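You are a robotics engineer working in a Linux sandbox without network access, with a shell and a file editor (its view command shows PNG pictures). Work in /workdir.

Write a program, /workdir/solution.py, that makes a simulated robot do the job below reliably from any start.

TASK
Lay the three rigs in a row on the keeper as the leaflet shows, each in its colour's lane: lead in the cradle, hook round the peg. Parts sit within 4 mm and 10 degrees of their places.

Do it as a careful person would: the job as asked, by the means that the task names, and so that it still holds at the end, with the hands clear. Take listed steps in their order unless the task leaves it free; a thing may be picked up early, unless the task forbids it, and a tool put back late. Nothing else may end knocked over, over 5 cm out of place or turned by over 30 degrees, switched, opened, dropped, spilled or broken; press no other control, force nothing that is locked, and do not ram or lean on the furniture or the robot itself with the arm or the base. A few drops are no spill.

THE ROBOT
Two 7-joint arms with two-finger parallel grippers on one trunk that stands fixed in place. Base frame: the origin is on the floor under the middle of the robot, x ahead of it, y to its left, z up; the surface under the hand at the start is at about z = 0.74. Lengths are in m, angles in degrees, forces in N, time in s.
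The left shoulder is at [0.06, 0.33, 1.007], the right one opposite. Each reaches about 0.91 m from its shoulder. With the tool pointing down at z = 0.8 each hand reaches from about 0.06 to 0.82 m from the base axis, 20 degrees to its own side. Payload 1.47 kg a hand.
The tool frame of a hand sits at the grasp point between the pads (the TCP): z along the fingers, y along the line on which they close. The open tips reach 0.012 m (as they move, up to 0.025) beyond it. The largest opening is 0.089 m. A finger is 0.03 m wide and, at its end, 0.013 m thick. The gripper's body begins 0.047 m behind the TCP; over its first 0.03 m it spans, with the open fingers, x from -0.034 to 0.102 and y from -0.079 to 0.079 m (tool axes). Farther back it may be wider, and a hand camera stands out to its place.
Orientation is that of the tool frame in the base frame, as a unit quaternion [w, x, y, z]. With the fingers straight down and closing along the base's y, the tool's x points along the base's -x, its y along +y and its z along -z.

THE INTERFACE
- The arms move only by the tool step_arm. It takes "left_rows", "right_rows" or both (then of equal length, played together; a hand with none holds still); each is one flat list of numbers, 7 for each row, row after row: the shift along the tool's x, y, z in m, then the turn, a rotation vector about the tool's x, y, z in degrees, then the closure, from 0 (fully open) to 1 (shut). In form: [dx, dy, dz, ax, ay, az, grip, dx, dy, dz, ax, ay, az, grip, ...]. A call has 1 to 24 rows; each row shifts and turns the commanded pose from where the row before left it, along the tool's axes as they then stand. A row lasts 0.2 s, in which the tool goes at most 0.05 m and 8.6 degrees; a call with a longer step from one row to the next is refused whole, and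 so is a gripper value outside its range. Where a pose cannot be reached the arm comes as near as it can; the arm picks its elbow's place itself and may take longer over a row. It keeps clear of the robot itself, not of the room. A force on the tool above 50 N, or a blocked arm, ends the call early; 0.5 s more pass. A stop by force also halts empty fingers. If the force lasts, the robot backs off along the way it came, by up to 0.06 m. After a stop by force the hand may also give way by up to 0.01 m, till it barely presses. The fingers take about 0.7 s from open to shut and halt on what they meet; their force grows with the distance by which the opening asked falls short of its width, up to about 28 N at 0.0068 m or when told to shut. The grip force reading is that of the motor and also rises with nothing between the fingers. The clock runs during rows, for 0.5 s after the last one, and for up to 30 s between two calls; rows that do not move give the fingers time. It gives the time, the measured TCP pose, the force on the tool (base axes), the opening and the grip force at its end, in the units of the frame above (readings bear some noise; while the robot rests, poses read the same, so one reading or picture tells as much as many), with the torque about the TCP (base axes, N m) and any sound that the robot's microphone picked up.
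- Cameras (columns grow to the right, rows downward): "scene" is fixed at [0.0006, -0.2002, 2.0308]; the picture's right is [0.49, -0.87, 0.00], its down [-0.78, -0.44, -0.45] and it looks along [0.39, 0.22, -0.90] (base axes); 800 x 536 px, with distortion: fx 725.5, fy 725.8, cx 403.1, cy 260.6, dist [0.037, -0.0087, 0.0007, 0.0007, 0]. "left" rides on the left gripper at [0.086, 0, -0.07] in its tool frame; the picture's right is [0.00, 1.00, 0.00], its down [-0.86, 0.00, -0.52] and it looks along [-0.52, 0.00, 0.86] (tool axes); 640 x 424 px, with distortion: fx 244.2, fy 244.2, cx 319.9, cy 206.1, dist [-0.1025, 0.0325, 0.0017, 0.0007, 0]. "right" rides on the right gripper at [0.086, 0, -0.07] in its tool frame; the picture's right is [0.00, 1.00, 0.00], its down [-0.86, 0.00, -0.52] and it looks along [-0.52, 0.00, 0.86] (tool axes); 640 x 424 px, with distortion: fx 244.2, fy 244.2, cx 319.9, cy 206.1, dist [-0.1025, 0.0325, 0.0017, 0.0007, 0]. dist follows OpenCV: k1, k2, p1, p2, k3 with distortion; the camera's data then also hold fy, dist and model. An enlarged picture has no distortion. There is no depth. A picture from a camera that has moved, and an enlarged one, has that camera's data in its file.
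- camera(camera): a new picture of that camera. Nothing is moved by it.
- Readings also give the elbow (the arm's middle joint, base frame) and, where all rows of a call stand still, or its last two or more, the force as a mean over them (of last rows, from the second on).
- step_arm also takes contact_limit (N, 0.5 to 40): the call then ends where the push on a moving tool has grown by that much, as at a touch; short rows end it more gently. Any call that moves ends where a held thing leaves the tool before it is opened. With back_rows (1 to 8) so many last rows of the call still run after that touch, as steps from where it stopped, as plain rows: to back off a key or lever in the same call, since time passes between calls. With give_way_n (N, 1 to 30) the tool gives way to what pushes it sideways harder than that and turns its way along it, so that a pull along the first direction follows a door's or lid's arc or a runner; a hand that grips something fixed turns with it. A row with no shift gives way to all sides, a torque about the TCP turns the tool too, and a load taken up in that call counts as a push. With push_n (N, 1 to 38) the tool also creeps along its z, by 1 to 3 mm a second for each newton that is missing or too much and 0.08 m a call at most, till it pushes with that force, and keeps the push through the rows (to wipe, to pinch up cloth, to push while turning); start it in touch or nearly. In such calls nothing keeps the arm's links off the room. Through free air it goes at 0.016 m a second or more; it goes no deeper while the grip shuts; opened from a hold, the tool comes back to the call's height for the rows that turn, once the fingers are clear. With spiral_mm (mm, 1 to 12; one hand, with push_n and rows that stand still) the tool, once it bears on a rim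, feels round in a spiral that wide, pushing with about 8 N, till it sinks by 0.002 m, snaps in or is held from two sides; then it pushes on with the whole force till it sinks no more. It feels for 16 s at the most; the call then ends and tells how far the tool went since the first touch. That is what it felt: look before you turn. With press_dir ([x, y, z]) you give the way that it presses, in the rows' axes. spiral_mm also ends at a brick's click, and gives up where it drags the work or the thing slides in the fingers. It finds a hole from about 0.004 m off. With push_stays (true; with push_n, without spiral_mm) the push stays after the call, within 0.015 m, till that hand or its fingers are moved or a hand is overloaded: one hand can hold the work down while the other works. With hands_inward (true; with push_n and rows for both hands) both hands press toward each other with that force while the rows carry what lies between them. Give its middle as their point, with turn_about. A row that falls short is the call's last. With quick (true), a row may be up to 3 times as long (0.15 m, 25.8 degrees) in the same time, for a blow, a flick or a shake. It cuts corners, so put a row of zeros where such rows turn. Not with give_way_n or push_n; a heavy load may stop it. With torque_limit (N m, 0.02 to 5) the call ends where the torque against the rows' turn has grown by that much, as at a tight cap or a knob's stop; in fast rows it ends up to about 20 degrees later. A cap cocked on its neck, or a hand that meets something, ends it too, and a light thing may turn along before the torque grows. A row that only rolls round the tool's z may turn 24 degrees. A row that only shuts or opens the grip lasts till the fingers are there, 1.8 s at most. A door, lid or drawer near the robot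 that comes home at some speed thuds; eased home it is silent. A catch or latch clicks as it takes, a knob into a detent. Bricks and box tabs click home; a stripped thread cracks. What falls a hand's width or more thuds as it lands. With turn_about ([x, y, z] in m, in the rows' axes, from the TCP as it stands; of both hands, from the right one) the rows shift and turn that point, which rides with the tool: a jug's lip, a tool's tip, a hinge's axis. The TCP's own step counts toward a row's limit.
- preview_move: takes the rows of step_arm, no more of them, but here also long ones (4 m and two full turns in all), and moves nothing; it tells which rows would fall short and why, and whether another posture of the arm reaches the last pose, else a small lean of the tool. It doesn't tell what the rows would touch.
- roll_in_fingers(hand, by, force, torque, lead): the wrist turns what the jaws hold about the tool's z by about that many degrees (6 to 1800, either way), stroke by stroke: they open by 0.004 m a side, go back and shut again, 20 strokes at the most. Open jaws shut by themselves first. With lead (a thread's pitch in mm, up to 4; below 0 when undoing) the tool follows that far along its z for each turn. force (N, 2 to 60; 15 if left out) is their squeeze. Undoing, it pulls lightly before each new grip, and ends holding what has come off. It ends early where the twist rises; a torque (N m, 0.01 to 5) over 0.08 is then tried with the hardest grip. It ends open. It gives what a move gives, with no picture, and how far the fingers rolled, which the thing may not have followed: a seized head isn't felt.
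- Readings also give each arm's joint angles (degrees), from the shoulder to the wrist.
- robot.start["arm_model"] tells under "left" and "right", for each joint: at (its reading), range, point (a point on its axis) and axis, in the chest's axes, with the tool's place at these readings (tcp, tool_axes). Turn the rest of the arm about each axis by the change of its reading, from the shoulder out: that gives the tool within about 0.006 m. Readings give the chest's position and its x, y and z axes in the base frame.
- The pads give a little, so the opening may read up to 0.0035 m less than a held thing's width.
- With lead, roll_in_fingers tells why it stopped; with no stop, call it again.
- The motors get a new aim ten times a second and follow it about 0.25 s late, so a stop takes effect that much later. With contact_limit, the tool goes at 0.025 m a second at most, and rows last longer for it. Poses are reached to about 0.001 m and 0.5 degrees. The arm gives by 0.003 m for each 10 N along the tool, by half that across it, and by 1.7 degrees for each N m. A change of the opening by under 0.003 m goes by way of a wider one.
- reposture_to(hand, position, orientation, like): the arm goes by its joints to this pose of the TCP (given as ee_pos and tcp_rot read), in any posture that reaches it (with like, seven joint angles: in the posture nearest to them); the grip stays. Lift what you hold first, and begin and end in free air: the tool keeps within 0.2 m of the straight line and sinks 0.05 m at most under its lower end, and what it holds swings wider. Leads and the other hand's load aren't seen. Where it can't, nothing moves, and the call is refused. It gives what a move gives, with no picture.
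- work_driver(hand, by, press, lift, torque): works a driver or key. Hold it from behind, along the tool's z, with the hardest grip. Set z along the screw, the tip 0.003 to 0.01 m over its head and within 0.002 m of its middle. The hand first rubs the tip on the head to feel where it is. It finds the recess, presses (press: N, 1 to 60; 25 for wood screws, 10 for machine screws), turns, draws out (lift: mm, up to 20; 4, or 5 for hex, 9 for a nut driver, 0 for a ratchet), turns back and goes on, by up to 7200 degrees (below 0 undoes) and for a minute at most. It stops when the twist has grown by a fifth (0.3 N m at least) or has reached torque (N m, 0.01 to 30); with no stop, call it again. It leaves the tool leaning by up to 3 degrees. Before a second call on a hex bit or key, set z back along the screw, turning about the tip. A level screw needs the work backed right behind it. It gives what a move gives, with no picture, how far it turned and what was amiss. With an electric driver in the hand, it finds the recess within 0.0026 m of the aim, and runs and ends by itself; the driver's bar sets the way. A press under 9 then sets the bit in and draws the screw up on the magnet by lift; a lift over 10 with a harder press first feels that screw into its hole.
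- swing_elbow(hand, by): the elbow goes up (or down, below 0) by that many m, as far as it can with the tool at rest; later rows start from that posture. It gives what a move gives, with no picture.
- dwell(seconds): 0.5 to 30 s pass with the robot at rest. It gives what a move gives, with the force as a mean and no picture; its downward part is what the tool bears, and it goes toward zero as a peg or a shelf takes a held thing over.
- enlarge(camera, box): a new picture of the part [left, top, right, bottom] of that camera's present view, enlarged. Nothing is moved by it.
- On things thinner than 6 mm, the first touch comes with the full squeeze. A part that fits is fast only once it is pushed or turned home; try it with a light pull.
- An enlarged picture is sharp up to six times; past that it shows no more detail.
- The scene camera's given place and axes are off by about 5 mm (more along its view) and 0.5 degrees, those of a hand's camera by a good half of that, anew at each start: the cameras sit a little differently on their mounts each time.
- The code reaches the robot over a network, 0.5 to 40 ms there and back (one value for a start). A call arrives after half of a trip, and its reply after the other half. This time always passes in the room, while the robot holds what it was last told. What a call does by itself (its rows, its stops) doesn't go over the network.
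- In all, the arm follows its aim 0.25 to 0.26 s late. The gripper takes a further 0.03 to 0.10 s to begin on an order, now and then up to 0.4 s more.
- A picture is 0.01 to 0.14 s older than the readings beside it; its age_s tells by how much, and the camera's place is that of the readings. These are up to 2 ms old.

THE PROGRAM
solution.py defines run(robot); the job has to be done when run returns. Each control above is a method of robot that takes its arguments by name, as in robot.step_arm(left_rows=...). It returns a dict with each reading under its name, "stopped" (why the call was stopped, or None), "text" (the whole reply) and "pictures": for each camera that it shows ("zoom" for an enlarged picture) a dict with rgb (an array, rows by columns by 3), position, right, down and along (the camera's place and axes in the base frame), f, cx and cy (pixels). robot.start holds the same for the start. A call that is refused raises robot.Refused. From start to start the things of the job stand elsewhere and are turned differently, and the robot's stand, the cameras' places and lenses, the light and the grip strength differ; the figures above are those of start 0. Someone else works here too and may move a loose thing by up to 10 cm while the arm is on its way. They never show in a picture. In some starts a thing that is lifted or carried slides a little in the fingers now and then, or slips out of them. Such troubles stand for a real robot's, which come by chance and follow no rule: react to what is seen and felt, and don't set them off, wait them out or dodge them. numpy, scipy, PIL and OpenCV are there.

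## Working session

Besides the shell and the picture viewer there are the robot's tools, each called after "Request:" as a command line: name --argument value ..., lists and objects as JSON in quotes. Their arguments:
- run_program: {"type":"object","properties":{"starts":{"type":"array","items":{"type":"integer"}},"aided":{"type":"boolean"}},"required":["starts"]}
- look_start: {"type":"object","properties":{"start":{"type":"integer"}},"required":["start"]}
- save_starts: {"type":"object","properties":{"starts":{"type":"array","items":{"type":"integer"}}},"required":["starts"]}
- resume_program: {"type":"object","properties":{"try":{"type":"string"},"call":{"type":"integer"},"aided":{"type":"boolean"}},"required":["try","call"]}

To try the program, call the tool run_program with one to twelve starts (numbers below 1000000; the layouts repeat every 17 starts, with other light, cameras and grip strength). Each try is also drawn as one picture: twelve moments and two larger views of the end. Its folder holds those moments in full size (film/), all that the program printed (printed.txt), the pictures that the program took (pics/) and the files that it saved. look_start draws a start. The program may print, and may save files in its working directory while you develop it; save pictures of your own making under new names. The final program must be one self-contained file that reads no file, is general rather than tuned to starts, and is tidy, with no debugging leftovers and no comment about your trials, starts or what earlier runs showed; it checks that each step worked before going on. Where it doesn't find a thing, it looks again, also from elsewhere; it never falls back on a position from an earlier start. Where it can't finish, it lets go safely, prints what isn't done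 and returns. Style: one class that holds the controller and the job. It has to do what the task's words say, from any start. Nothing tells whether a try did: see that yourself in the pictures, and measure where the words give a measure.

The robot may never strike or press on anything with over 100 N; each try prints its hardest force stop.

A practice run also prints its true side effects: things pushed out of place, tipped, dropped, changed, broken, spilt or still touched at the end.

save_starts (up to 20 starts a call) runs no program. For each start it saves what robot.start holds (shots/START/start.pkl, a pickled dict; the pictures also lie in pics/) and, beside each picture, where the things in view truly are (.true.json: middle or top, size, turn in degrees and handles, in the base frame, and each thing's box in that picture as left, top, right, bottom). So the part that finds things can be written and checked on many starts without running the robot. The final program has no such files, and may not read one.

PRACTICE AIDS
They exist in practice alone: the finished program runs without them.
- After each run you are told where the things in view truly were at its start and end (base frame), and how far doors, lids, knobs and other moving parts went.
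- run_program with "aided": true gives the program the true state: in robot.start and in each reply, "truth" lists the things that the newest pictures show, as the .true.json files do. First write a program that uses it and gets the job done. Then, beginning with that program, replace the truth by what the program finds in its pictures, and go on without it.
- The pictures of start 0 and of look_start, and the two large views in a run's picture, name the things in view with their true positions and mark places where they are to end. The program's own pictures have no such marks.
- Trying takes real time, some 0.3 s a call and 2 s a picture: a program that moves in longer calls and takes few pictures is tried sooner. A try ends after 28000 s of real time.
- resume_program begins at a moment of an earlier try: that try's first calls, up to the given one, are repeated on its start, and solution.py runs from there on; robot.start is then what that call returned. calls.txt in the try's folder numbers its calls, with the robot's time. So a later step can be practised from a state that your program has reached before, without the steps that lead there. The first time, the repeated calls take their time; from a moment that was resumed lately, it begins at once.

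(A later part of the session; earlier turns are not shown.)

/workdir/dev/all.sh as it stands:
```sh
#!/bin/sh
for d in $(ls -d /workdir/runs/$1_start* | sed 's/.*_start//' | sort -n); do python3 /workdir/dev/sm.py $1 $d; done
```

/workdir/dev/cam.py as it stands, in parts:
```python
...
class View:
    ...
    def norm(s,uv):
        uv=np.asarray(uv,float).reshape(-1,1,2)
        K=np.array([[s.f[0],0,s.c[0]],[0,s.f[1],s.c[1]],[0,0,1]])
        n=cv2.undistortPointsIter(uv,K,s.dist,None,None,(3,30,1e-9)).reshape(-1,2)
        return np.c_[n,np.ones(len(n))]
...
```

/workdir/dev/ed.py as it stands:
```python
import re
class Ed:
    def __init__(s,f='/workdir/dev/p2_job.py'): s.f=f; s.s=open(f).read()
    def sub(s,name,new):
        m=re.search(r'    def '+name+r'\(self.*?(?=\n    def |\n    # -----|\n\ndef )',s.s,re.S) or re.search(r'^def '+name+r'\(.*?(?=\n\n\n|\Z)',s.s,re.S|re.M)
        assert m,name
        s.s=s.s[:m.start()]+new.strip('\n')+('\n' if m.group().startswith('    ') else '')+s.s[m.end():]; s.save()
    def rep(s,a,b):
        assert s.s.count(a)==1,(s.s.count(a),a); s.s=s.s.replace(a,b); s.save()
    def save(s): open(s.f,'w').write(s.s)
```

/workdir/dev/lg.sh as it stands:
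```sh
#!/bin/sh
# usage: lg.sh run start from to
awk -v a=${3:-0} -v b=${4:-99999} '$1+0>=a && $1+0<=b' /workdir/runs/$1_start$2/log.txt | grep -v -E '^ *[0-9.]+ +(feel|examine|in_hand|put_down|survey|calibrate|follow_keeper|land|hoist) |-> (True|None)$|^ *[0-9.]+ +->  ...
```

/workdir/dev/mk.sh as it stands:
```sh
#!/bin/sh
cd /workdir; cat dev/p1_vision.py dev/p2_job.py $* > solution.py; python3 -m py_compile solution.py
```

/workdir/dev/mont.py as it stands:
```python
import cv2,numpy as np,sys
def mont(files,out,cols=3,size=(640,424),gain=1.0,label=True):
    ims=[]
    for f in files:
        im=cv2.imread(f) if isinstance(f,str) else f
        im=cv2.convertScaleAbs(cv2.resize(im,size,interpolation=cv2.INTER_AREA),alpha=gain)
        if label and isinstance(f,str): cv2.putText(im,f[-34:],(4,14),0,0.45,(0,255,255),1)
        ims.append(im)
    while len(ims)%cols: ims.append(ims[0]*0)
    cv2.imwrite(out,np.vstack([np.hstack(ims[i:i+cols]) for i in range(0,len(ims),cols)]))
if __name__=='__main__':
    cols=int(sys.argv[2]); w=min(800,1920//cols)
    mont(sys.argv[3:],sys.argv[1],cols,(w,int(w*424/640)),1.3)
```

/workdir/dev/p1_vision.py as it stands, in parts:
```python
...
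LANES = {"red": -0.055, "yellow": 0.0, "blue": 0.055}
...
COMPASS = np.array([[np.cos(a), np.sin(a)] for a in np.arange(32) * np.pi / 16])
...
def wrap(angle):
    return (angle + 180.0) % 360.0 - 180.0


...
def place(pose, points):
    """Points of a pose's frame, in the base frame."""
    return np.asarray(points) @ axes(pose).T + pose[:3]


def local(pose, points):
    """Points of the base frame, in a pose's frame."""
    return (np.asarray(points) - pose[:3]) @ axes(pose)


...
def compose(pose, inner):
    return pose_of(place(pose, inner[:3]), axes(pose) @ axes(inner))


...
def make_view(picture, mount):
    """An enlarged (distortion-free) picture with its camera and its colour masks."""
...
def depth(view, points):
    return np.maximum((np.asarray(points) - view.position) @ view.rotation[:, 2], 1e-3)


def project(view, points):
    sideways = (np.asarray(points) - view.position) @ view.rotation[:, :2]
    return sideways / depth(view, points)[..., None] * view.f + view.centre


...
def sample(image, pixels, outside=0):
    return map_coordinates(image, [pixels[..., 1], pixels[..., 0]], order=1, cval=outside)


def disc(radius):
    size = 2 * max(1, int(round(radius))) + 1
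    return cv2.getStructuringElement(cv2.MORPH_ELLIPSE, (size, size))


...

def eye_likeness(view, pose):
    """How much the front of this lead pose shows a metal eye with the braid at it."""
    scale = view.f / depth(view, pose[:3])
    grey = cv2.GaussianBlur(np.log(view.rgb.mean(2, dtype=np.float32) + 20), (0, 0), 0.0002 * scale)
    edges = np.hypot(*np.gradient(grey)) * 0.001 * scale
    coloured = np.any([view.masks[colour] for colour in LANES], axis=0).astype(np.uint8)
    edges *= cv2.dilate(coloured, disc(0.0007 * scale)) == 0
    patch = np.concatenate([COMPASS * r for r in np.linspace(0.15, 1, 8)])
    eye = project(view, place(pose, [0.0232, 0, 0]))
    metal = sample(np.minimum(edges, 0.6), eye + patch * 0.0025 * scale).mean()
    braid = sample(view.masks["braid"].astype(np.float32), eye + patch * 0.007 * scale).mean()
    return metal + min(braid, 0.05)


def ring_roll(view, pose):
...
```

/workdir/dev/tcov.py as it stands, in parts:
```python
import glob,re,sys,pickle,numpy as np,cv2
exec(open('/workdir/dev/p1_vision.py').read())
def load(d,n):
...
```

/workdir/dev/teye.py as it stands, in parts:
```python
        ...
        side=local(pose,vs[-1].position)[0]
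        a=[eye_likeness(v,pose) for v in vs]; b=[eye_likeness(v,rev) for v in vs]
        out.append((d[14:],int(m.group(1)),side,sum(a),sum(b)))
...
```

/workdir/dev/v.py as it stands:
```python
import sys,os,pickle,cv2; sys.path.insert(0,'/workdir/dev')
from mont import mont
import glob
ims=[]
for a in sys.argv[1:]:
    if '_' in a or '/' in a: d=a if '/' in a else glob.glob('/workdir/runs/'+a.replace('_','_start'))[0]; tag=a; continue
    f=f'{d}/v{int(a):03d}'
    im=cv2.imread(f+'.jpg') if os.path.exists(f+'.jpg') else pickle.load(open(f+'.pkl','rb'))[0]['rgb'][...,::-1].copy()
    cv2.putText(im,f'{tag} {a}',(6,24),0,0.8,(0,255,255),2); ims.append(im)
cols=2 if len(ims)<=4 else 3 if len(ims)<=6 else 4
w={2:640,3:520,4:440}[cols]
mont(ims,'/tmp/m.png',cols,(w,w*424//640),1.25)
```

```bash
cd /workdir; cat > dev/teye2.py <<'E'
import sys,glob,re,pickle,numpy as np
sys.path.insert(0,'/workdir/dev')
from p1_vision import *
def load(d,n):
    pic,mount,keeper,t,pose=pickle.load(open(f'{d}/v{n:03d}.pkl','rb'))
    v=make_view(pic,mount if mount is not None else np.zeros(6)); 
    return v
def feats(view,poses):
    scale = view.f / depth(view, poses[0][:3])
    grey = cv2.GaussianBlur(np.log(view.rgb.mean(2, dtype=np.float32) + 20), (0, 0), 0.0002 * scale)
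    edges = np.hypot(*np.gradient(grey)) * 0.001 * scale
    coloured = np.any([view.masks[colour] for colour in LANES], axis=0).astype(np.uint8)
    edges *= cv2.dilate(coloured, disc(0.0007 * scale)) == 0
    bare=edges*(cv2.dilate(view.masks['braid'].astype(np.uint8), disc(0.0007 * scale)) == 0)
    patch = np.concatenate([COMPASS * r for r in np.linspace(0.15, 1, 8)])
    r=[]
    for pose in poses:
        eye = project(view, place(pose, [0.0232, 0, 0]))
        m=lambda e,p: sample(np.minimum(e, 0.6), project(view,place(pose,p)) + patch * 0.0025 * scale).mean()
        braid = sample(view.masks["braid"].astype(np.float32), eye + patch * 0.007 * scale).mean()
        r.append([m(edges,[.0232,0,0]),braid,m(bare,[.0232,.0065,0]),m(bare,[.0232,-.0065,0]),m(bare,[.0232,0,0])])
    return r
out=[]
for d in sorted(glob.glob('/workdir/runs/02[1-9]_*')):
    seen=set()
    for l in open(d+'/log.txt'):
        m=re.search(r'fit \[(\d+), (\d+)\] (\w+) lead \[([^\]]+)\] m(\S+) .*TRUE \[([^\]]+)\] (-?\d+)',l)
        if not m or m.group(1) in seen: continue
        seen.add(m.group(1))
        pose=np.array(m.group(4).split(),float); ty=float(m.group(7))
        if float(m.group(5))>0.7 or np.linalg.norm(pose[:2]-np.array(m.group(6).split(),float)[:2])>0.008: continue
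        vs=[load(d,int(m.group(i))) for i in (1,2)]
        if abs(wrap(pose[3]-ty))>90: pose=compose(pose,np.array([0,0,0,180.,0,0]))
        rev=compose(pose,np.array([0,0,0,180.,0,0]))
        out.append((d[14:],int(m.group(1)),local(pose,vs[-1].position)[0],np.array([feats(v,[pose,rev]) for v in vs])))
pickle.dump(out,open('/tmp/eye2.pkl','wb'))
E
python3 dev/teye2.py; python3 - <<'E'
import pickle,numpy as np
np.set_printoptions(precision=2,suppress=True,linewidth=200)
o=pickle.load(open('/tmp/eye2.pkl','rb'))
for x in o:
    if x[0].startswith('029'): print(x[:3],x[3].mean(0).tolist().__repr__()[:0],x[3].mean(0)[0],x[3].mean(0)[1])
for name,f in dict(old=lambda F:F[...,0]+np.minimum(F[...,1],.05),lat=lambda F:F[...,0]+np.minimum(F[...,1],.05)-F[...,2:4].max(-1),latm=lambda F:F[...,0]+np.minimum(F[...,1],.05)-F[...,2:4].mean(-1),lats=lambda F:F[...,0]+np.minimum(F[...,1],.05)-F[...,2:4].sum(-1)).items():
    r=sorted([(round(float((f(x[3]).sum(0))@[1,-1]),2),x[0],x[1],round(x[2],2)) for x in o]); print(name,r[:12])
E
```

```text
('029_start20', 10, np.float64(-0.053902010306748335))  [0.15 0.   0.16 0.05 0.15] [0.39 0.   0.33 0.29 0.39]
('029_start37', 10, np.float64(0.07228660883531157))  [0.36 0.03 0.1  0.1  0.36] [0.11 0.   0.03 0.08 0.11]
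('029_start54', 10, np.float64(0.07852858368202106))  [0.36 0.02 0.12 0.08 0.36] [0.07 0.   0.03 0.09 0.07]
('029_start71', 10, np.float64(0.07270531793758572))  [0.34 0.03 0.15 0.07 0.34] [0.01 0.   0.03 0.05 0.01]
old [(-0.48, '029_start20', 10, np.float64(-0.05)), (-0.07, '025_start22', 128, np.float64(-0.09)), (-0.02, '022_start10', 151, np.float64(-0.08)), (-0.02, '025_start22', 109, np.float64(0.07)), (-0.02, '027_start32', 95, np.float64(0.04)), (0.09, '025_start22', 130, np.float64(-0.07)), (0.18, '022_start10', 154, np.float64(-0.04)), (0.19, '025_start18', 102, np.float64(-0.03)), (0.21, '023_start25', 82, np.float64(-0.07)), (0.21, '025_start22', 112, np.float64(0.04)), (0.22, '023_start17', 23, np.float64(-0.06)), (0.23, '025_start18', 98, np.float64(-0.03))]
lat [(-0.13, '029_start20', 10, np.float64(-0.05)), (-0.02, '025_start22', 128, np.float64(-0.09)), (0.06, '022_start10', 151, np.float64(-0.08)), (0.09, '022_start10', 154, np.float64(-0.04)), (0.11, '025_start22', 109, np.float64(0.07)), (0.12, '027_start32', 98, np.float64(-0.05)), (0.14, '025_start22', 130, np.float64(-0.07)), (0.22, '023_start25', 82, np.float64(-0.07)), (0.22, '025_start18', 102, np.float64(-0.03)), (0.24, '025_start22', 112, np.float64(0.04)), (0.25, '023_start17', 23, np.float64(-0.06)), (0.25, '025_start18', 98, np.float64(-0.03))]
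latm [(-0.06, '029_start20', 10, np.float64(-0.05)), (-0.04, '025_start22', 128, np.float64(-0.09)), (0.05, '022_start10', 151, np.float64(-0.08)), (0.08, '025_start22', 109, np.float64(0.07)), (0.13, '022_start10', 154, np.float64(-0.04)), (0.15, '027_start32', 98, np.float64(-0.05)), (0.16, '025_start22', 130, np.float64(-0.07)), (0.23, '023_start25', 82, np.float64(-0.07)), (0.23, '025_start18', 102, np.float64(-0.03)), (0.25, '025_start22', 112, np.float64(0.04)), (0.26, '023_start17', 23, np.float64(-0.06)), (0.26, '027_start30', 68, np.float64(-0.05))]
lats [(-0.02, '025_start22', 128, np.float64(-0.09)), (0.07, '022_start10', 154, np.float64(-0.04)), (0.08, '027_start32', 98, np.float64(-0.05)), (0.11, '022_start10', 151, np.float64(-0.08)), (0.19, '025_start22', 109, np.float64(0.07)), (0.22, '025_start22', 130, np.float64(-0.07)), (0.24, '022_start10', 184, np.float64(0.12)), (0.25, '027_start30', 68, np.float64(-0.05)), (0.26, '023_start25', 82, np.float64(-0.07)), (0.26, '027_start32', 39, np.float64(0.11)), (0.27, '022_start10', 174, np.float64(0.12)), (0.27, '027_start32', 46, np.float64(0.11))]
```

```bash
cd /workdir; python3 - <<'E'
import sys; sys.path.insert(0,'dev')
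from ed import Ed
e=Ed('dev/p1_vision.py')
e.sub('eye_likeness','''def eye_likeness(view, pose):
    """How much the front of this lead pose shows a metal eye with the braid at it, and no wire that runs past."""
    scale = view.f / depth(view, pose[:3])
    grey = cv2.GaussianBlur(np.log(view.rgb.mean(2, dtype=np.float32) + 20), (0, 0), 0.0002 * scale)
    edges = np.minimum(np.hypot(*np.gradient(grey)) * 0.001 * scale, 0.6)
    coloured, braid = np.any([view.masks[colour] for colour in LANES], axis=0), view.masks["braid"]
    edges *= cv2.dilate(coloured.astype(np.uint8), disc(0.0007 * scale)) == 0
    wire = edges * (cv2.dilate(braid.astype(np.uint8), disc(0.0007 * scale)) == 0)
    patch = np.concatenate([COMPASS * r * scale for r in np.linspace(0.15, 1, 8)])
    eye, *flanks = project(view, place(pose, [[0.0232, y, 0] for y in (0, -0.0065, 0.0065)]))
    return (sample(edges, eye + 0.0025 * patch).mean()
            + min(sample(braid.astype(np.float32), eye + 0.007 * patch).mean(), 0.05)
            - sum(sample(wire, flank + 0.0025 * patch).mean() for flank in flanks))
''')
E
sed -i 's/02\[1-9\]_\*/02[5-9]_*/' dev/teye.py; python3 dev/teye.py; cat dev/p6_drop.py; dev/all.sh 027 | cut -c1-900
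```

```text
eye near 343
 true [-0.47 -0.42 -0.34 -0.04  0.51  0.81]  false [-1.03 -0.89 -0.64 -0.13 -0.08  0.03]
    025_start22 109 0.072 0.00 -0.19
    027_start32 39 0.112 -0.38 -0.64
    027_start32 46 0.114 -0.38 -0.66
    027_start32 198 0.114 -0.39 -0.67
    025_start22 170 0.110 -0.42 -0.71
    025_start22 112 0.045 0.18 -0.12
    028_start71 67 0.099 -0.17 -0.48
    027_start40 58 0.099 -0.35 -0.66
    027_start37 98 0.041 0.15 -0.17
    027_start32 220 0.111 -0.36 -0.69
eye far 7
 true [-0.11 -0.1  -0.06  0.07  0.22  0.23]  false [-0.47 -0.28 -0.08 -0.03 -0.01 -0.  ]
    025_start22 128 -0.089 -0.03 -0.00
    027_start32 98 -0.053 0.01 -0.07
    025_start22 130 -0.066 0.07 -0.15
    027_start30 68 -0.048 0.21 -0.05
    025_start18 102 -0.026 0.18 -0.10
    025_start18 98 -0.028 0.23 -0.08
    029_start20 10 -0.054 -0.11 -0.47
side 0
CAP = 2600
_rng = [None]; _drops = [0]; _follow = RigJob.follow
def _follow2(self, hand, path, **k):
    if _rng[0] is None: _rng[0] = np.random.default_rng(int(abs(self.state["right_ee_pos"][0]) * 1e4 + self.robot.start["pictures"]["scene"]["rgb"].mean() * 1e3))
    r = _follow(self, hand, path, **k)
    high = self.pose(hand)[2] > 0.83
    if r and _drops[0] < 4 and any(self.holds(hand, kind) for kind in BODY) and _rng[0].random() < (0.12 if high else 0.02):
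        _drops[0] += 1
        self.set_opening(hand, 0.03); self.wait(hand); self.set_opening(hand, 0)
        _p("follow", hand, "the held thing (DROP)", _f(self.pose(hand)), "off [0 0 0] F [0, 0, 0] w 0 J3 0 cr 0"); return False
    return r
RigJob.follow = _follow2
26: cal-right |26 survey:r |39 fetch:rh |100 lead:r ring0/t180 ok[90 t180] |143 hook:r ok[88 t0] ok[90 t180] |193 survey:y |208 fetch:yh |266 lead:y ring0/t180 ok[91 t180] |306 hook:y ok[88 t0] ok[91 t180] |364 survey:b |378 fetch:bh cal-left SIDE(v53) shift |422 fetch:bh aside LEFT |472 fetch:bh MISS(v57) |505 fetch:bh |561 lead:b ring-60/t60 shift |596 fetch:bh |649 lead:b ring0/t0 ok[90 t0] |690 hook:b ok[89 t0] ok[90 t0] ok[90 t180] ok[88 t0] ok[91 t180] ok[88 t0] ok[90 t0] ok[89 t0] END 804
27: cal-right |26 survey:r |39 fetch:rh drag MISS(v11) |66 fetch:rh drag MISS(v13) |90 fetch:rl |145 fetch:rh |215 lead:r ring0/t0 ok[91 t0] |260 hook:r SIDE(v28) |298 hook:r ok[89 t0] ok[91 t0] |347 survey:y |362 fetch:yh SIDE(v40) shift |394 fetch:yh SIDE(v42) shift |431 fetch:yl |481 lead:y ring0/t3 ok[90 t0] |519 hook:y |553 hook:y roll_over |569 hook:y ok[90 t0] ok[89 t0] |621 survey:b |635 fetch:bh cal-left drag MISS(v70) |676 fetch:bh drag MISS(v72) |695 fetch:bl aside LEFT |748 fetch:bh |816 lead:b ring0/t180 BAD(v90)[90 t170] |872 nudge:bl ok[90 t180] |889 hook:b roll_over |911 hook:b roll_over |931 hook:b |967 hook:b ok[90 t0] ok[87 t180] ok[91 t0] ok[89 t0] ok[89 t0] ok[90 t0] ok[87 t180] ok[90 t0] END 1072
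29: cal-right |28 survey:r |42 fetch:rh |102 lead:r ring0/t0 ok[90 t0] |146 hook:r ok[89 t0] ok[90 t0] |202 survey:y ON:29yes |217 fetch:bh SIDE(v31) shift |246 fetch:bh aside |294 survey:y |301 fetch:yh |367 lead:y ring60/t120 shift |403 fetch:yh SIDE(v44) shift |436 fetch:yh |499 lead:y ring60/t120 shift |538 fetch:yh |590 lead:y ring0/t180 ok[90 t180] |634 hook:y ok[90 t3] ok[89 t180] |695 survey:b |708 fetch:bh |762 lead:b ring-60/t119 shift |797 fetch:bh |850 lead:b ring0/t180 ok[90 t180] |894 hook:b ok[91 t4] ok[90 t180] ok[90 t0] ok[89 t0] ok[89 t180] ok[90 t3] ok[90 t180] ok[91 t4] END 1009
30: cal-right |24 survey:r |37 fetch:rh cal-left aside LEFT |104 fetch:rh |169 lead:r ring0/t0 ok[89 t0] |214 hook:r ok[90 t0] ok[89 t0] |262 survey:y |277 fetch:yh |338 lead:y ring-60/t60 shift |370 fetch:yh |426 lead:y ring0/t0 ok[88 t0] |467 hook:y ok[89 t0] ok[87 t0] |518 survey:b |534 fetch:bh |591 lead:b EXAM-NONE(v62) |600 survey:b |609 lead:b ring0/t180 ok[91 t180] |658 hook:b ok[89 t0] ok[90 t180] ok[89 t0] ok[90 t0] ok[87 t0] ok[89 t0] ok[90 t180] ok[89 t0] END 766
32: cal-right |25 survey:r |38 fetch:rh cal-left aside LEFT |115 fetch:rh |215 lead:r shift SLIP |241 survey:r |250 lead:r drag MISS(v22) |275 lead:r shift SLIP |295 survey:r |304 lead:r ring60/t120 shift |339 fetch:rh |398 lead:r ring0/t180 ok[90 t180] |441 hook:r ok[89 t0] ok[90 t180] |490 survey:y |506 fetch:yh SLIP HOIST-FAIL abandon |531 survey:y |540 fetch:yh SIDE(v56) shift |572 fetch:yl |624 lead:y SLIP shift |646 survey:y |656 lead:y ring0/t3 SLIP shift |688 survey:y |696 lead:y ring0/t0 ok[90 t0] |733 hook:y drag MISS(v78) |765 hook:y |795 hook:y ok[90 t0] BAD(v90)[92 t0] |861 fetch:yl |927 lead:y ring0/t3 ok[90 t0] |974 hook:y EXAM-NONE(v108) |991 survey:y |1002 hook:y ok[90 t0] BAD(v115)[90 t0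] |1082 survey:y EXAM-NONE(v115) EXAM-NONE(v115) EXAM-NONE(v115) ONLY(hook) |1145 survey:y EXAM-NONE(v115) EXAM-NONE(v115) EXAM-NONE(v115) ONLY(hook) |1208 survey:y EXAM-NONE(v156) EXAM-
34: cal-right |26 survey:r |38 fetch:rh |99 lead:r ring60/t60 shift |136 fetch:rh |194 lead:r ring0/t0 ok[90 t0] |236 hook:r ok[90 t0] ok[90 t0] |286 survey:y |301 fetch:yh |364 lead:y ring60/t120 shift |401 fetch:yh |460 lead:y ring0/t180 ok[90 t180] |502 hook:y ok[89 t0] ok[90 t180] |559 survey:b |573 fetch:bh |632 lead:b ring0/t180 ok[90 t180] |673 hook:b ok[91 t1] ok[90 t180] ok[90 t0] ok[90 t0] ok[90 t180] ok[89 t0] ok[90 t180] ok[91 t1] END 786
35: cal-right |25 survey:r |38 fetch:rh |97 lead:r ring0/t1 ok[89 t0] |141 hook:r ok[92 t0] ok[89 t0] |192 survey:y |206 fetch:yh drag MISS(v31) |232 fetch:yh SIDE(v33) shift |259 fetch:yl cal-left drag MISS(v37) |304 fetch:yl aside LEFT |351 fetch:yh |420 lead:y ring-60/t120 shift |455 fetch:yh drag MISS(v48) |483 fetch:yh drag MISS(v50) |507 fetch:yl |562 lead:y ring-60/t120 shift |592 fetch:yh EXAM-NONE(v59) |601 survey:y |611 fetch:yh drag MISS(v63) |641 fetch:yl |699 lead:y ring-60/t121 shift |729 fetch:yh EXAM-NONE(v72) |738 survey:y |748 fetch:yh drag MISS(v76) |773 fetch:yl |825 lead:y ring-60/t120 shift |854 fetch:yh |908 lead:y ok[90 t180] |945 hook:y ok[89 t0] ok[90 t180] |1003 survey:b |1018 fetch:bh |1077 lead:b ring0/t0 ok[88 t0] |1120 hook:b ok[89 t0] ok[88 t0] ok[89 t0] ok[92 t0] ok[90 t180] ok[89 t0] ok[88 t0] ok[89 t0] END 1231
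37: cal-right |25 survey:r |39 fetch:rh cal-left drag MISS(v13) |79 fetch:rh MISS(v15) |97 fetch:rl drag MISS(v17) |122 fetch:rl aside LEFT |173 fetch:rh drag MISS(v21) |208 fetch:rh |269 lead:r ring60/t120 shift |303 fetch:rh |360 lead:r ring0/t180 ok[89 t180] |404 hook:r drag MISS(v40) |427 hook:r ok[90 t0] ok[89 t180] |481 survey:y ON:50yes |496 fetch:bh aside |551 survey:y |558 fetch:yh |615 lead:y ring60/t60 shift |649 fetch:yh |718 lead:y drag MISS(v66) |748 lead:y ring0/t0 ok[89 t0] |786 hook:y ok[88 t0] ok[89 t0] |847 survey:b |868 fetch:bh |925 lead:b drag MISS(v90) |953 lead:b ring60/t60 shift |986 fetch:bh |1054 lead:b drag MISS(v99) |1085 lead:b ring-60/t131 shift |1114 fetch:bh EXAM-NONE(v105) |1124 survey:b |1150 fetch:bh SIDE(v113) shift |1184 fetch:bl |1244 lead:b ring-60/t120 shift |1273 fetch:bh drag MISS(v122) |1302 fetch:bh SIDE(v124) shift |1329 fetch:bl |1384 lead:b
38: cal-right |27 survey:r |40 fetch:rh SIDE(v11) shift |71 fetch:rh SIDE(v13) shift |100 fetch:rl |154 fetch:rh |215 lead:r ring0/t0 ok[90 t0] |258 hook:r drag MISS(v28) |286 hook:r roll_over |302 hook:r drag MISS(v32) |329 hook:r drag MISS(v34) |352 hook:r drag MISS(v36) |375 hook:r |412 hook:r STOP:the arm was blocked (f roll_over |432 hook:r ok[90 t0] ok[90 t0] |483 survey:y |498 fetch:yh |564 lead:y ring-60/t120 shift |599 fetch:yh |654 lead:y ring0/t180 ok[90 t180] |696 hook:y ok[90 t0] ok[90 t180] |751 survey:b |765 fetch:bh |822 lead:b ring-60/t120 shift |857 fetch:bh |912 lead:b ring0/t180 ok[90 t180] |955 hook:b ok[91 t0] ok[90 t180] ok[90 t0] ok[90 t0] ok[90 t180] ok[90 t0] ok[90 t180] ok[91 t0] END 1070
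39: cal-right |27 survey:r |40 fetch:rh |103 lead:r ring0/t180 ok[88 t180] |147 hook:r ok[91 t0] ok[88 t180] |194 survey:y |210 fetch:yh SIDE(v31) shift |240 fetch:yh SIDE(v33) shift |266 fetch:yl |324 lead:y ring0/t3 ok[88 t0] |360 hook:y |394 hook:y roll_over |410 hook:y roll_over |431 hook:y ok[89 t0] ok[88 t0] |481 survey:b |494 fetch:bh |558 lead:b ring-60/t120 shift |590 fetch:bh |645 lead:b ring0/t180 ok[90 t180] |684 hook:b ok[90 t0] ok[90 t180] ok[88 t180] ok[91 t0] ok[88 t0] ok[89 t0] ok[90 t180] ok[90 t0] END 795
40: cal-right |26 survey:r |40 fetch:rh |106 lead:r EXAM-NONE(v11) |114 survey:r |123 lead:r ring0/t180 ok[89 t180] |169 hook:r roll_over |187 hook:r |224 hook:r ok[89 t0] ok[89 t180] |291 survey:y |307 fetch:yh |371 lead:y ring60/t60 shift |408 fetch:yh |462 lead:y ring0/t0 BAD(v62)[90 t11] |520 nudge:yl ok[90 t0] |533 hook:y ok[89 t0] ok[90 t0] |589 survey:b |604 fetch:bh SIDE(v77) shift |634 fetch:bh |690 lead:b ring0/t0 ok[90 t0] |733 hook:b ok[89 t0] ok[90 t0] ok[89 t180] ok[89 t0] ok[90 t0] ok[89 t0] ok[90 t0] ok[89 t0] END 847
42: cal-right |26 survey:r |40 fetch:rh |104 lead:r ring0/t0 BAD(v25)[91 t20] |161 nudge:rl BAD(v34)[90 t19] |190 nudge:rl ok[90 t0] |204 hook:r ok[90 t0] ok[90 t0] |263 survey:y |278 fetch:yh cal-left SIDE(v51) shift |324 fetch:yh aside LEFT |386 fetch:yh |450 lead:y ring-60/t60 shift |483 fetch:yh |537 lead:y ring0/t0 ok[90 t0] |580 hook:y ok[89 t0] ok[89 t0] |638 survey:b |653 fetch:bh |719 lead:b ring60/t60 shift |754 fetch:bh |810 lead:b ring0/t0 ok[90 t0] |851 hook:b ok[91 t2] ok[90 t0] ok[90 t0] ok[90 t0] ok[89 t0] ok[89 t0] ok[90 t0] ok[91 t2] END 970
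```

```bash
cd /workdir; dev/mk.sh dev/p3_debug.py dev/p6_drop.py
```

```text
(no output)
```

Request:
run_program --starts '[43,44,45,46,47,48]' --aided true

```text
start 43: the program ran to its end; ended at 1194 s after 890 calls; force stops 0; side effects: blue rig lead was dropped, not set down; picture: runs/030_start43/film.png
truly, at the start (base frame, m): red beaded hook middle [0.527, 0.147, 0.754], turned 140.0 degrees; red lead weight middle [0.601, 0.034, 0.757], turned 166.0 degrees; yellow beaded hook middle [0.413, 0.154, 0.745], turned -108.0 degrees; yellow lead weight middle [0.395, 0.012, 0.748], turned 139.0 degrees; blue beaded hook middle [0.57, 0.263, 0.745], turned -77.0 degrees; blue lead weight middle [0.607, 0.132, 0.757], turned 180.0 degrees; blue rig braid middle [0.574, 0.149, 0.75]; yellow rig braid middle [0.423, 0.062, 0.745]; red rig braid middle [0.558, 0.093, 0.75]; rig keeper middle [0.51, -0.33, 0.753], turned -90.0 degrees; rig parts board middle [0.579, 0.045, 0.747], turned -94.0 degrees
truly, at the end (base frame, m): red beaded hook middle [0.458, -0.214, 0.759], turned -90.0 degrees; red lead weight middle [0.448, -0.448, 0.76], turned -90.0 degrees; yellow beaded hook middle [0.512, -0.215, 0.759], turned -88.0 degrees; yellow lead weight middle [0.503, -0.446, 0.76], turned -90.0 degrees; blue beaded hook middle [0.567, -0.215, 0.759], turned -91.0 degrees; blue lead weight middle [0.559, -0.446, 0.76], turned -90.0 degrees
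t 1194.1 pics 148 {'red': ['hook', 'lead'], 'yellow': ['hook', 'lead'], 'blue': ['hook', 'lead']}

start 44: the program ran to its end; ended at 1242 s after 893 calls; force stops 0; side effects: none; picture: runs/030_start44/film.png
truly, at the start (base frame, m): red beaded hook middle [0.416, 0.01, 0.745], turned -45.0 degrees; red lead weight middle [0.616, -0.017, 0.757], turned -86.0 degrees; yellow beaded hook middle [0.351, 0.18, 0.745], turned 85.0 degrees; yellow lead weight middle [0.39, 0.063, 0.748], turned 22.0 degrees; blue beaded hook middle [0.656, 0.256, 0.75], turned 121.0 degrees; blue lead weight middle [0.486, 0.271, 0.748], turned -139.0 degrees; rig keeper middle [0.51, -0.28, 0.753], turned -90.0 degrees; blue rig braid middle [0.562, 0.299, 0.742]; rig parts board middle [0.56, 0.083, 0.747], turned -82.0 degrees; yellow rig braid middle [0.336, 0.135, 0.736]; red rig braid middle [0.522, -0.026, 0.75]; rig leaflet middle [0.902, -0.197, 0.873], turned -93.0 degrees
truly, at the end (base frame, m): red beaded hook middle [0.458, -0.164, 0.759], turned -90.0 degrees; red lead weight middle [0.448, -0.397, 0.76], turned -90.0 degrees; yellow beaded hook middle [0.512, -0.164, 0.759], turned -89.0 degrees; yellow lead weight middle [0.503, -0.397, 0.76], turned -90.0 degrees; blue beaded hook middle [0.567, -0.163, 0.759], turned -89.0 degrees; blue lead weight middle [0.558, -0.397, 0.76], turned -91.0 degrees
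t 1241.7 pics 143 {'red': ['hook', 'lead'], 'yellow': ['hook', 'lead'], 'blue': ['hook', 'lead']}

start 45: the program ran to its end; ended at 1354 s after 955 calls; force stops 0; side effects: blue rig lead was dropped, not set down; picture: runs/030_start45/film.png
truly, at the start (base frame, m): red beaded hook middle [0.567, 0.1, 0.753], turned -155.0 degrees; red lead weight middle [0.479, -0.115, 0.757], turned -43.0 degrees; yellow beaded hook middle [0.25, 0.07, 0.75], turned 86.0 degrees; yellow lead weight middle [0.287, -0.073, 0.757], turned 174.0 degrees; blue beaded hook middle [0.289, 0.038, 0.754], turned 140.0 degrees; blue lead weight middle [0.352, 0.016, 0.757], turned 92.0 degrees; blue rig braid middle [0.327, 0.046, 0.75]; rig parts board middle [0.401, 0.018, 0.747], turned -88.0 degrees; yellow rig braid middle [0.298, 0.017, 0.75]; red rig braid middle [0.497, -0.004, 0.751]; rig keeper middle [0.36, -0.33, 0.753], turned -90.0 degrees; rig leaflet middle [0.716, -0.256, 0.873], turned -93.0 degrees
truly, at the end (base frame, m): red beaded hook middle [0.306, -0.214, 0.759], turned -90.0 degrees; red lead weight middle [0.298, -0.447, 0.76], turned -91.0 degrees; yellow beaded hook middle [0.361, -0.213, 0.761], turned -93.0 degrees; yellow lead weight middle [0.353, -0.447, 0.76], turned -89.0 degrees; blue beaded hook middle [0.416, -0.213, 0.759], turned -91.0 degrees; blue lead weight middle [0.408, -0.445, 0.76], turned -92.0 degrees
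t 1353.8 pics 168 {'red': ['hook', 'lead'], 'yellow': ['hook', 'lead'], 'blue': ['hook', 'lead']}

start 46: the program ran to its end; ended at 1558 s after 1163 calls; force stops 0; side effects: none; picture: runs/030_start46/film.png
truly, at the start (base frame, m): red beaded hook middle [0.562, -0.046, 0.75], turned -146.0 degrees; red lead weight middle [0.418, -0.006, 0.757], turned -41.0 degrees; yellow beaded hook middle [0.377, 0.189, 0.754], turned 96.0 degrees; yellow lead weight middle [0.422, 0.04, 0.757], turned -164.0 degrees; blue beaded hook middle [0.36, 0.167, 0.754], turned -72.0 degrees; blue lead weight middle [0.355, 0.038, 0.757], turned 14.0 degrees; yellow rig braid middle [0.401, 0.132, 0.75]; rig parts board middle [0.425, 0.117, 0.747], turned -93.0 degrees; blue rig braid middle [0.342, 0.082, 0.754]; red rig braid middle [0.486, 0.005, 0.75]; rig keeper middle [0.41, -0.28, 0.753], turned -90.0 degrees
truly, at the end (base frame, m): red beaded hook middle [0.358, -0.164, 0.759], turned -90.0 degrees; red lead weight middle [0.348, -0.397, 0.76], turned -90.0 degrees; yellow beaded hook middle [0.412, -0.165, 0.759], turned -91.0 degrees; yellow lead weight middle [0.404, -0.397, 0.76], turned -91.0 degrees; blue beaded hook middle [0.467, -0.164, 0.759], turned -91.0 degrees; blue lead weight middle [0.459, -0.397, 0.76], turned -91.0 degrees
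t 1558.2 pics 219 {'red': ['hook', 'lead'], 'yellow': ['hook', 'lead'], 'blue': ['hook', 'lead']}

start 47: the program ran to its end; ended at 2601 s after 2046 calls; force stops 0; side effects: none; picture: runs/030_start47/film.png
truly, at the start (base frame, m): red beaded hook middle [0.61, 0.207, 0.756], turned -67.0 degrees; red lead weight middle [0.6, 0.086, 0.758], turned -127.0 degrees; yellow beaded hook middle [0.496, 0.135, 0.756], turned 17.0 degrees; yellow lead weight middle [0.415, -0.034, 0.757], turned 159.0 degrees; blue beaded hook middle [0.461, 0.17, 0.754], turned -57.0 degrees; blue lead weight middle [0.499, 0.068, 0.757], turned 8.0 degrees; blue rig braid middle [0.506, 0.09, 0.751]; rig keeper middle [0.51, -0.28, 0.753], turned -90.0 degrees; yellow rig braid middle [0.48, 0.048, 0.751]; rig parts board middle [0.509, 0.092, 0.747], turned -88.0 degrees; red rig braid middle [0.609, 0.104, 0.75]
truly, at the end (base frame, m): red beaded hook middle [0.66, -0.245, 0.745], turned -143.0 degrees; red lead weight middle [0.662, -0.253, 0.748], turned -143.0 degrees; yellow beaded hook middle [0.513, -0.164, 0.759], turned -90.0 degrees; yellow lead weight middle [0.503, -0.398, 0.76], turned -91.0 degrees; blue beaded hook middle [0.568, -0.165, 0.759], turned -90.0 degrees; blue lead weight middle [0.559, -0.397, 0.76], turned -90.0 degrees; red rig braid middle [0.649, -0.258, 0.744]; blue rig braid middle [0.556, -0.286, 0.754]; yellow rig braid middle [0.509, -0.278, 0.753]; rig keeper middle [0.51, -0.28, 0.753], turned -90.0 degrees; rig leaflet middle [0.908, -0.104, 0.873], turned -90.0 degrees; rig parts board middle [0.509, 0.092, 0.747], turned -88.0 degrees
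EXCEPTION
t 2601.1 pics 447 {'red': [], 'yellow': ['hook', 'lead'], 'blue': ['hook', 'lead']}

start 48: the program ran to its end; ended at 1463 s after 1269 calls; force stops 0; side effects: none; picture: runs/030_start48/film.png
truly, at the start (base frame, m): red beaded hook middle [0.77, -0.038, 0.745], turned -97.0 degrees; red lead weight middle [0.706, -0.073, 0.757], turned 99.0 degrees; yellow beaded hook middle [0.546, 0.086, 0.754], turned 20.0 degrees; yellow lead weight middle [0.462, -0.081, 0.757], turned -85.0 degrees; blue beaded hook middle [0.502, 0.235, 0.745], turned -58.0 degrees; blue lead weight middle [0.399, 0.141, 0.748], turned -107.0 degrees; blue rig braid middle [0.459, 0.175, 0.744]; yellow rig braid middle [0.511, 0.026, 0.753]; rig keeper middle [0.56, -0.33, 0.753], turned -90.0 degrees; rig parts board middle [0.576, 0.021, 0.747], turned -89.0 degrees; red rig braid middle [0.707, -0.055, 0.748]
truly, at the end (base frame, m): red beaded hook middle [0.705, -0.489, 0.155], turned 112.0 degrees; yellow beaded hook middle [0.562, -0.214, 0.759], turned -91.0 degrees; yellow lead weight middle [0.554, -0.447, 0.76], turned -91.0 degrees; blue beaded hook middle [0.617, -0.214, 0.759], turned -91.0 degrees; blue lead weight middle [0.608, -0.447, 0.76], turned -91.0 degrees
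Not done: the red lead is not in its place.
Not done: the red hook is not in its place.
t 1463.4 pics 297 {'red': [], 'yellow': ['hook', 'lead'], 'blue': ['hook', 'lead']}
```

```bash
cd /workdir; for s in 43 44 45 46 47 48; do python3 dev/sm.py 030 $s | cut -c1-2600; echo; done
```

```text
43: cal-right |26 survey:r |38 fetch:rh |99 lead:r ring0/t180 ok[90 t180] |148 hook:r SLIP abandon |171 hook:r DROP abandon |195 hook:r EXAM-NONE(v27) |200 survey:r |211 hook:r |241 hook:r roll_over |260 hook:r ok[90 t0] ok[90 t180] |311 survey:y |326 fetch:yh |380 lead:y ring0/t180 SLIP shift |415 survey:y |426 lead:y drag MISS(v58) |461 lead:y ring60/t60 shift |500 fetch:yh |550 lead:y ring0/t0 ok[90 t0] |597 hook:y ok[92 t0] ok[90 t0] |654 survey:b |668 fetch:bh cal-left aside LEFT |736 fetch:bh MISS(v92) |772 fetch:bh DROP HOIST-FAIL abandon |798 survey:b |805 fetch:bh SIDE(v98) shift SLIP |830 survey:b |836 fetch:bh SIDE(v102) shift SLIP |860 survey:b |867 fetch:bl SLIP HOIST-FAIL abandon |901 survey:b |907 fetch:bl DROP HOIST-FAIL abandon SHORT10 |947 survey:b |956 fetch:bh EXAM-NONE(v115) |967 survey:b |980 fetch:bh |1034 lead:b ring0/t0 ok[90 t0] |1079 hook:b ok[89 t0] ok[90 t0] ok[90 t180] ok[90 t0] ok[90 t0] ok[92 t0] ok[90 t0] ok[89 t0] END 1188

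44: cal-right |26 survey:r |40 fetch:rh drag MISS(v11) |68 fetch:rh drag MISS(v13) |87 fetch:rh drag MISS(v17) |118 fetch:rh |175 lead:r ring0/t0 DROP ok[90 t0] |223 hook:r roll_over |244 hook:r ok[90 t0] ok[90 t0] |298 survey:y |313 fetch:yh |378 lead:y ring-60/t60 shift |416 fetch:yh DROP HOIST-FAIL abandon |456 survey:y |473 fetch:yh |526 lead:y ring0/t0 ok[90 t0] |576 hook:y |609 hook:y roll_over |626 hook:y roll_over |647 hook:y ok[91 t0] ok[90 t0] |698 survey:b |713 fetch:bh cal-left drag MISS(v87) |755 fetch:bh EXAM-NONE(v91) |767 survey:b |783 fetch:bh drag MISS(v95) |816 fetch:bh aside LEFT DROP HOIST-FAIL abandon |850 survey:b |863 fetch:bl aside LEFT DROP HOIST-FAIL abandon |921 survey:b |932 fetch:bl |991 lead:b ring-60/t60 shift |1034 fetch:bh |1088 lead:b ring0/t0 ok[89 t0] |1132 hook:b ok[91 t0] ok[89 t0] ok[90 t0] ok[90 t0] ok[90 t0] ok[91 t0] ok[89 t0] ok[91 t0] END 1236

45: cal-right |27 survey:r |42 fetch:rh |104 lead:r ring0/t0 ok[91 t0] |160 hook:r drag MISS(v23) |182 hook:r ok[89 t0] ok[91 t0] |235 survey:y ON:33hook draw_back |258 fetch:bh aside DROP LAND-FAIL abandon |304 survey:b |313 fetch:bh SIDE(v41) shift |346 fetch:bh aside DROP HOIST-FAIL abandon |388 survey:b |392 fetch:bh aside DROP HOIST-FAIL abandon |440 survey:b |455 fetch:bl aside DROP HOIST-FAIL abandon |486 survey:b |498 fetch:bl aside SLIP HOIST-FAIL abandon |529 survey:b ONLY(hook) |569 fetch:bh FOUL(v73) drag MISS(v73) |599 survey:b ONLY(hook) |625 fetch:bh FOUL(v81) drag MISS(v81) |655 survey:y |665 fetch:yh |738 lead:y ring60/t120 shift |783 fetch:yh |838 lead:y ring0/t180 ok[91 t180] |887 hook:y ok[90 t1] ok[91 t180] |943 survey:b |965 fetch:bh FOUL(v118) drag MISS(v118) |1000 fetch:bh FOUL(v120) |1053 lead:b FOUL(v123) |1058 fetch:bl EXAM-NONE(v123) |1070 survey:b |1079 fetch:bh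 FOUL(v129) |1134 lead:b EXAM-NONE(v132) |1148 survey:b |1156 lead:b ring0/t0 ok[89 t0] |1201 hook:b roll_over |1222 hook:b roll_over |1244 hook:b ok[89 t0] ok[88 t0] ok[89 t0] ok[90 t0] ok[91 t180] ok[87 t14] ok[88 t0] ok[89 t0] END 1347

46: cal-right |26 survey:r |39 fetch:rh DROP LAND-FAIL abandon |85 survey:r |120 fetch:rh EXAM-NONE(v25) |141 survey:r |155 fetch:rh EXAM-NONE(v31) stir drag |181 survey:r |220 fetch:rh DROP abandon |290 survey:r |298 fetch:rl |353 fetch:rh |413 lead:r ring0/t180 ok[90 t180] |466 hook:r DROP abandon |491 hook:r EXAM-NONE(v65) |496 survey:r EXAM-NONE(v75) |553 hook:r |582 hook:r roll_over |601 hook:r roll_over |621 hook:r ok[90 t0] ok[90 t180] |671 survey:y ON:93hook draw_back shift |714 fetch:bh aside DROP HOIST-FAIL abandon |741 survey:b ONLY(lead) |778 fetch:bl EXAM-NONE(v110) |800 survey:b ONLY(lead) |844 fetch:bl EXAM-NONE(v124) stir drag |876 survey:b ONLY(lead) |913 fetch:bl MISS(v139) |942 survey:b ONLY(lead) |961 fetch:bl EXAM-NONE(v149) stir drag |985 survey:b |992 fetch:bl aside |1045 survey:y |1054 fetch:yh |1114 lead:y ring60/t120 shift |1152 fetch:yh |1203 lead:y ring0/t180 ok[89 t180] |1250 hook:y ok[89 t0] ok[89 t180] |1311 survey:b |1327 fetch:bh |1386 lead:b ring0/t180 ok[89 t180] |1432 hook:b ok[89 t0] ok[89 t180] ok[90 t180] ok[90 t0] ok[89 t180] ok[89 t0] ok[89 t180] ok[89 t0] END 1550

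47: cal-right |25 survey:r |39 fetch:rh cal-left aside LEFT DROP LAND-FAIL abandon |102 survey:r |113 fetch:rh DROP abandon |168 survey:r |177 lead:r ring0/t0 ok[88 t0] |229 hook:r FOUL(v31) |237 fetch:rh FOUL(v33) |316 lead:r FOUL(v36) |321 fetch:rl EXAM-NONE(v36) |329 survey:r |339 fetch:rh FOUL(v42) DROP HOIST-FAIL abandon |372 survey:r |383 fetch:rh SIDE(v48) shift |417 fetch:rh drag MISS(v50) |446 fetch:rl SLIP HOIST-FAIL abandon |468 survey:r |482 fetch:rl SLIP HOIST-FAIL abandon |507 survey:r |519 fetch:rh FOUL(v64) drag MISS(v64) |546 fetch:rh MISS(v66) |565 fetch:rh MISS(v68) |589 fetch:rh FOUL(v70) DROP HOIST-FAIL abandon |621 survey:r |632 fetch:rl |686 fetch:rh EXAM-NONE(v79) |694 survey:r ONLY(lead) |720 fetch:rl MISS(v89) |754 survey:r ONLY(lead) |779 fetch:rl MISS(v98) |811 survey:r ONLY(lead) |835 fetch:rl MISS(v109) |866 survey:r ONLY(lead) |892 fetch:rl EXAM-NONE(v118) stir drag |924 survey:r ONLY(lead) |964 fetch:rl EXAM-NONE(v133) stir drag |993 survey:r ONLY(lead) |1034 fetch:rl EXAM-NONE(v148) stir drag |1060 survey:r ONLY(lead) |1100 fetch:rl EXAM-NONE(v163) stir drag |1127 survey:r ONLY(lead) |1168 fetch:rl MISS(v178) |1194 survey:r ONLY(lead) |1220 fetch:rl MISS(v186) |1238 survey:r ONLY(lead) |1264 fetch:rl EXAM-NONE(v196) stir drag |1290 survey:r ONLY(lead) |1331 fetch:rl EXAM-NONE(v211) stir drag |1359 survey:r ONLY(lead) |1399 fetch:rl EXAM-NONE(v226) stir drag |1428 survey:r ONLY(lead) |1468 fetch:rl EXAM-NONE(v241) stir drag |1496 survey:r ONLY(lead) |1539 fetch:rl drag MISS(v254) |1573 survey:y |1586 fetch:yh SHORT14 |1648 lead:y ring0/t180 ok[90 t180] |1699 hook:y ok[90 t0] ok[89 t180] |1757 survey:b |1772 fetch:bh |1832 lead:b ring0/t179 ok[90 t180] |1879 hook:b ok[90 t1] ok[90 t180] BAD(v299)[90 t180] BAD(v316)[59 t13] ok[89 t180] ok[90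 t0] ok[90 t180] ok[90 t1] |2027 survey:r ONLY(lead) |2065 survey:r ONLY(lead) |2084 fetch:rl EXAM-NONE(v344) |2099 survey:r ONLY(lead) |2139 fetch:rl EXAM-NONE(v358) stir drag |2168 survey:r ONLY(lead) |2210 fetch:rl MISS(v371) |2231 survey:r ONLY(lead) |2258 fetch:rl EXAM-NONE(v381) stir drag |2291 survey:r ONLY(lead) |2329 fetch:rl MISS(v395) |2352 survey:r ONLY(lead) |2379 fetch:rl EXAM-NONE(v404) stir drag |2406 survey:r ONLY(lead) |2449 fetch:rl EXAM-NONE(v419) stir drag |2478 survey:r ONLY(lead) |2519 fetch:rl EXAM-NONE(v434) stir drag |2552 survey:r ONLY(lead) |2590 fetch:rl if self.state['clock'] > CAP: raise TimeoutError TimeoutError END 2601

48: cal-right |27 survey:r |40 fetch:rh DROP HOIST-FAIL abandon |79 survey:r ONLY() |115 survey:r ONLY() |151 survey:r ONLY() |188 survey:y |200 fetch:yh FOUL(v46) DROP HOIST-FAIL abandon |227 survey:y |233 fetch:yh DROP HOIST-FAIL abandon |272 survey:y ONLY(lead) |303 fetch:yl |354 lead:y ring0/t0 ok[90 t0] |403 hook:y ok[89 t0] ok[90 t0] |459 survey:b |473 fetch:bh |528 lead:b ring60/t125 shift |565 fetch:bh DROP LAND-FAIL abandon |609 survey:b |642 lead:b ring60/t120 shift |682 fetch:bh drag MISS(v111) |708 fetch:bh drag MISS(v113) |733 fetch:bh drag MISS(v115) |758 fetch:bh |807 lead:b ring0/t180 ok[89 t180] |853 hook:b SLIP abandon |878 hook:b ok[89 t0] ok[89 t180] BAD(v136)[89 t180] BAD(v153)[-68 t118] ok[89 t0] ok[89 t0] ok[89 t180] ok[89 t0] |1019 survey:r ONLY() |1053 survey:r ONLY() |1085 survey:r ONLY() |1116 survey:r ONLY() BAD(v165)[89 t0] BAD(v222)[-68 t118] ok[89 t0] ok[89 t0] ok[89 t180] ok[89 t0] |1235 survey:r ONLY() |1266 survey:r ONLY() |1301 survey:r ONLY() |1337 survey:r ONLY() BAD(v231)[89 t0] BAD(v288)[-68 t118] ok[89 t0] ok[89 t0] ok[89 t180] ok[89 t0] END 1457
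```

```bash
cd /workdir; grep -h "DROP\|held thing" runs/030_start4[3458]/log.txt | cut -c1-150; W=200 dev/lg.sh 030 48 40 90; python3 dev/v.py 030_48 12 13 14 15 16 17 18 19
```

```text
 167.4   follow right the held thing left th [0.4624 -0.2970 0.8848 61.3 -0.1 0.4] off [ 5.4  0.4 -5.2] F [1.0, 0.2, 0.5] w 0.0002 J3 0.3 cr 0.002
 191.9   follow right the held thing (DROP) [0.4482 -0.2953 0.8903 90.0 -0.2 -0.2] off [0 0 0] F [0, 0, 0] w 0 J3 0 cr 0
 407.6   reposture right the held thing left th [0.6557 -0.4202 0.7936 129.9 1.4 -2.7] off [ 0.2  0.2 -0. ] F [-0.2, -0.5, -0.7] w 0.0001 J3 -11.1 cr 
 794.7    follow right the held thing (DROP) [0.5054 0.1170 0.9248 75.5 -0.1 0.2] off [0 0 0] F [0, 0, 0] w 0 J3 0 cr 0
 824.1    follow right the held thing left th [0.4712 0.1902 0.7696 104.0 -0.1 6.8] off [ -0.3   0.6 -24.4] F [-0.2, 0.4, 0.8] w 0.0 J3 4.0 cr 0.000
 853.5    follow right the held thing left th [0.4698 0.1865 0.7668 104.8 -0.1 7.2] off [ -1.6  -1.9 -27.2] F [0.3, 0.1, 1.3] w 0.0001 J3 5.6 cr 0.000
 897.3    follow right the held thing left th [0.4556 0.1478 0.9962 90.4 0.0 -0.2] off [ 0.2  0.  -0.2] F [-0.4, 0.1, -0.1] w 0.0 J3 3.3 cr 0.000
 943.7    follow right the held thing (DROP) [0.6613 -0.2137 1.0689 89.8 0.1 -0.4] off [0 0 0] F [0, 0, 0] w 0 J3 0 cr 0
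 214.9    follow right the held thing (DROP) [0.4477 -0.3992 0.7802 90.4 -0.1 -0.2] off [0 0 0] F [0, 0, 0] w 0 J3 0 cr 0
 452.8    follow right the held thing (DROP) [0.6695 -0.3830 1.0495 90.2 -0.2 -0.0] off [0 0 0] F [0, 0, 0] w 0 J3 0 cr 0
 847.1    follow left the held thing (DROP) [0.4688 0.2823 1.0520 135.2 -0.0 -0.1] off [0 0 0] F [0, 0, 0] w 0 J3 0 cr 0
 917.4    follow left the held thing (DROP) [0.4829 -0.0150 1.0708 -89.7 -0.0 0.3] off [0 0 0] F [0, 0, 0] w 0 J3 0 cr 0
 300.6    follow right the held thing (DROP) [0.4339 -0.0184 0.9364 -90.0 0.0 -0.3] off [0 0 0] F [0, 0, 0] w 0 J3 0 cr 0
 384.1    follow right the held thing (DROP) [0.3550 -0.0704 1.0505 90.0 -0.2 0.1] off [0 0 0] F [0, 0, 0] w 0 J3 0 cr 0
 436.7    follow right the held thing (DROP) [0.3575 -0.0776 1.0500 -90.2 -0.1 -0.2] off [0 0 0] F [0, 0, 0] w 0 J3 0 cr 0
 482.9    follow right the held thing (DROP) [0.3756 -0.2120 0.9363 -32.6 -0.4 -0.0] off [0 0 0] F [0, 0, 0] w 0 J3 0 cr 0
 525.6    reposture right the held thing left th [0.3870 -0.2493 0.9249 86.2 -0.1 0.1] off [-0.5  1.5  0.4] F [-0.7, -0.6, 0.4] w 0.0 J3 14.9 cr 0.000
  75.7    follow right the held thing (DROP) [0.7112 -0.4352 1.0509 89.9 1.1 -5.7] off [0 0 0] F [0, 0, 0] w 0 J3 0 cr 0
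 223.4    follow right the held thing (DROP) [0.4408 -0.0808 0.9272 -178.4 -0.0 0.1] off [0 0 0] F [0, 0, 0] w 0 J3 0 cr 0
 268.6    follow right the held thing (DROP) [0.4609 -0.0593 1.0486 90.3 0.0 0.0] off [0 0 0] F [0, 0, 0] w 0 J3 0 cr 0
 605.5    follow right the held thing (DROP) [0.6977 -0.3260 0.9253 90.0 -0.2 0.1] off [0 0 0] F [0, 0, 0] w 0 J3 0 cr 0
 874.1   reposture right the held thing left th [0.6960 -0.2199 0.7740 41.4 -0.1 6.8] off [ 0.1  0.  -0.1] F [0.1, -0.2, 0.2] w 0.0001 J3 -1.2 cr 0.00
40 ON 9 []
40 ON 9 []
40 fetch red hook
48 fit [10, 11] red hook [.7581 -.0497 .7469 83.0 -1.6 14.1] m0.11 w0.95 TRUE [ .7596 -.049 .745 ] 83 t13
48 pick right red hook [.7581 -.0497 .7469 83.0 -1.6 14.1] .005
53 fol touch [.7585 -.0506 .7438 84.1 -6.9 -5.7] off [-0.1 -1.4 1.9] F [0.9, 0.2, 0.8] w .0222 J3 -1.7 cr .000
55 -> [.0008 .0000 .0021 0.0 5.4 19.6] None
55 layout keep red hook [.0008 .0000 .0021 0.0 5.4 19.6] [.7031 -.0691 .7569 94.4 9.0 -9.0] way 85 [ 0.71 -.455 0.74 ] [.5781 -.2998 .7586 79.9 0.0 0.0]
75 fol the held thing (DROP) [.7112 -.4352 1.0509 89.9 1.1 -5.7] off [0 0 0] F [0, 0, 0] w 0 J3 0 cr 0
75 -> False
75 abandon right hook
79 fol None [.7039 -.4347 1.0937 89.9 1.2 -6.1] off [-2.8 -0.4 -1.9] F [-0.9, -0.8, 0.3] w .0207 J3 -2.2 cr .043
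79 -> False
79 -> False
```

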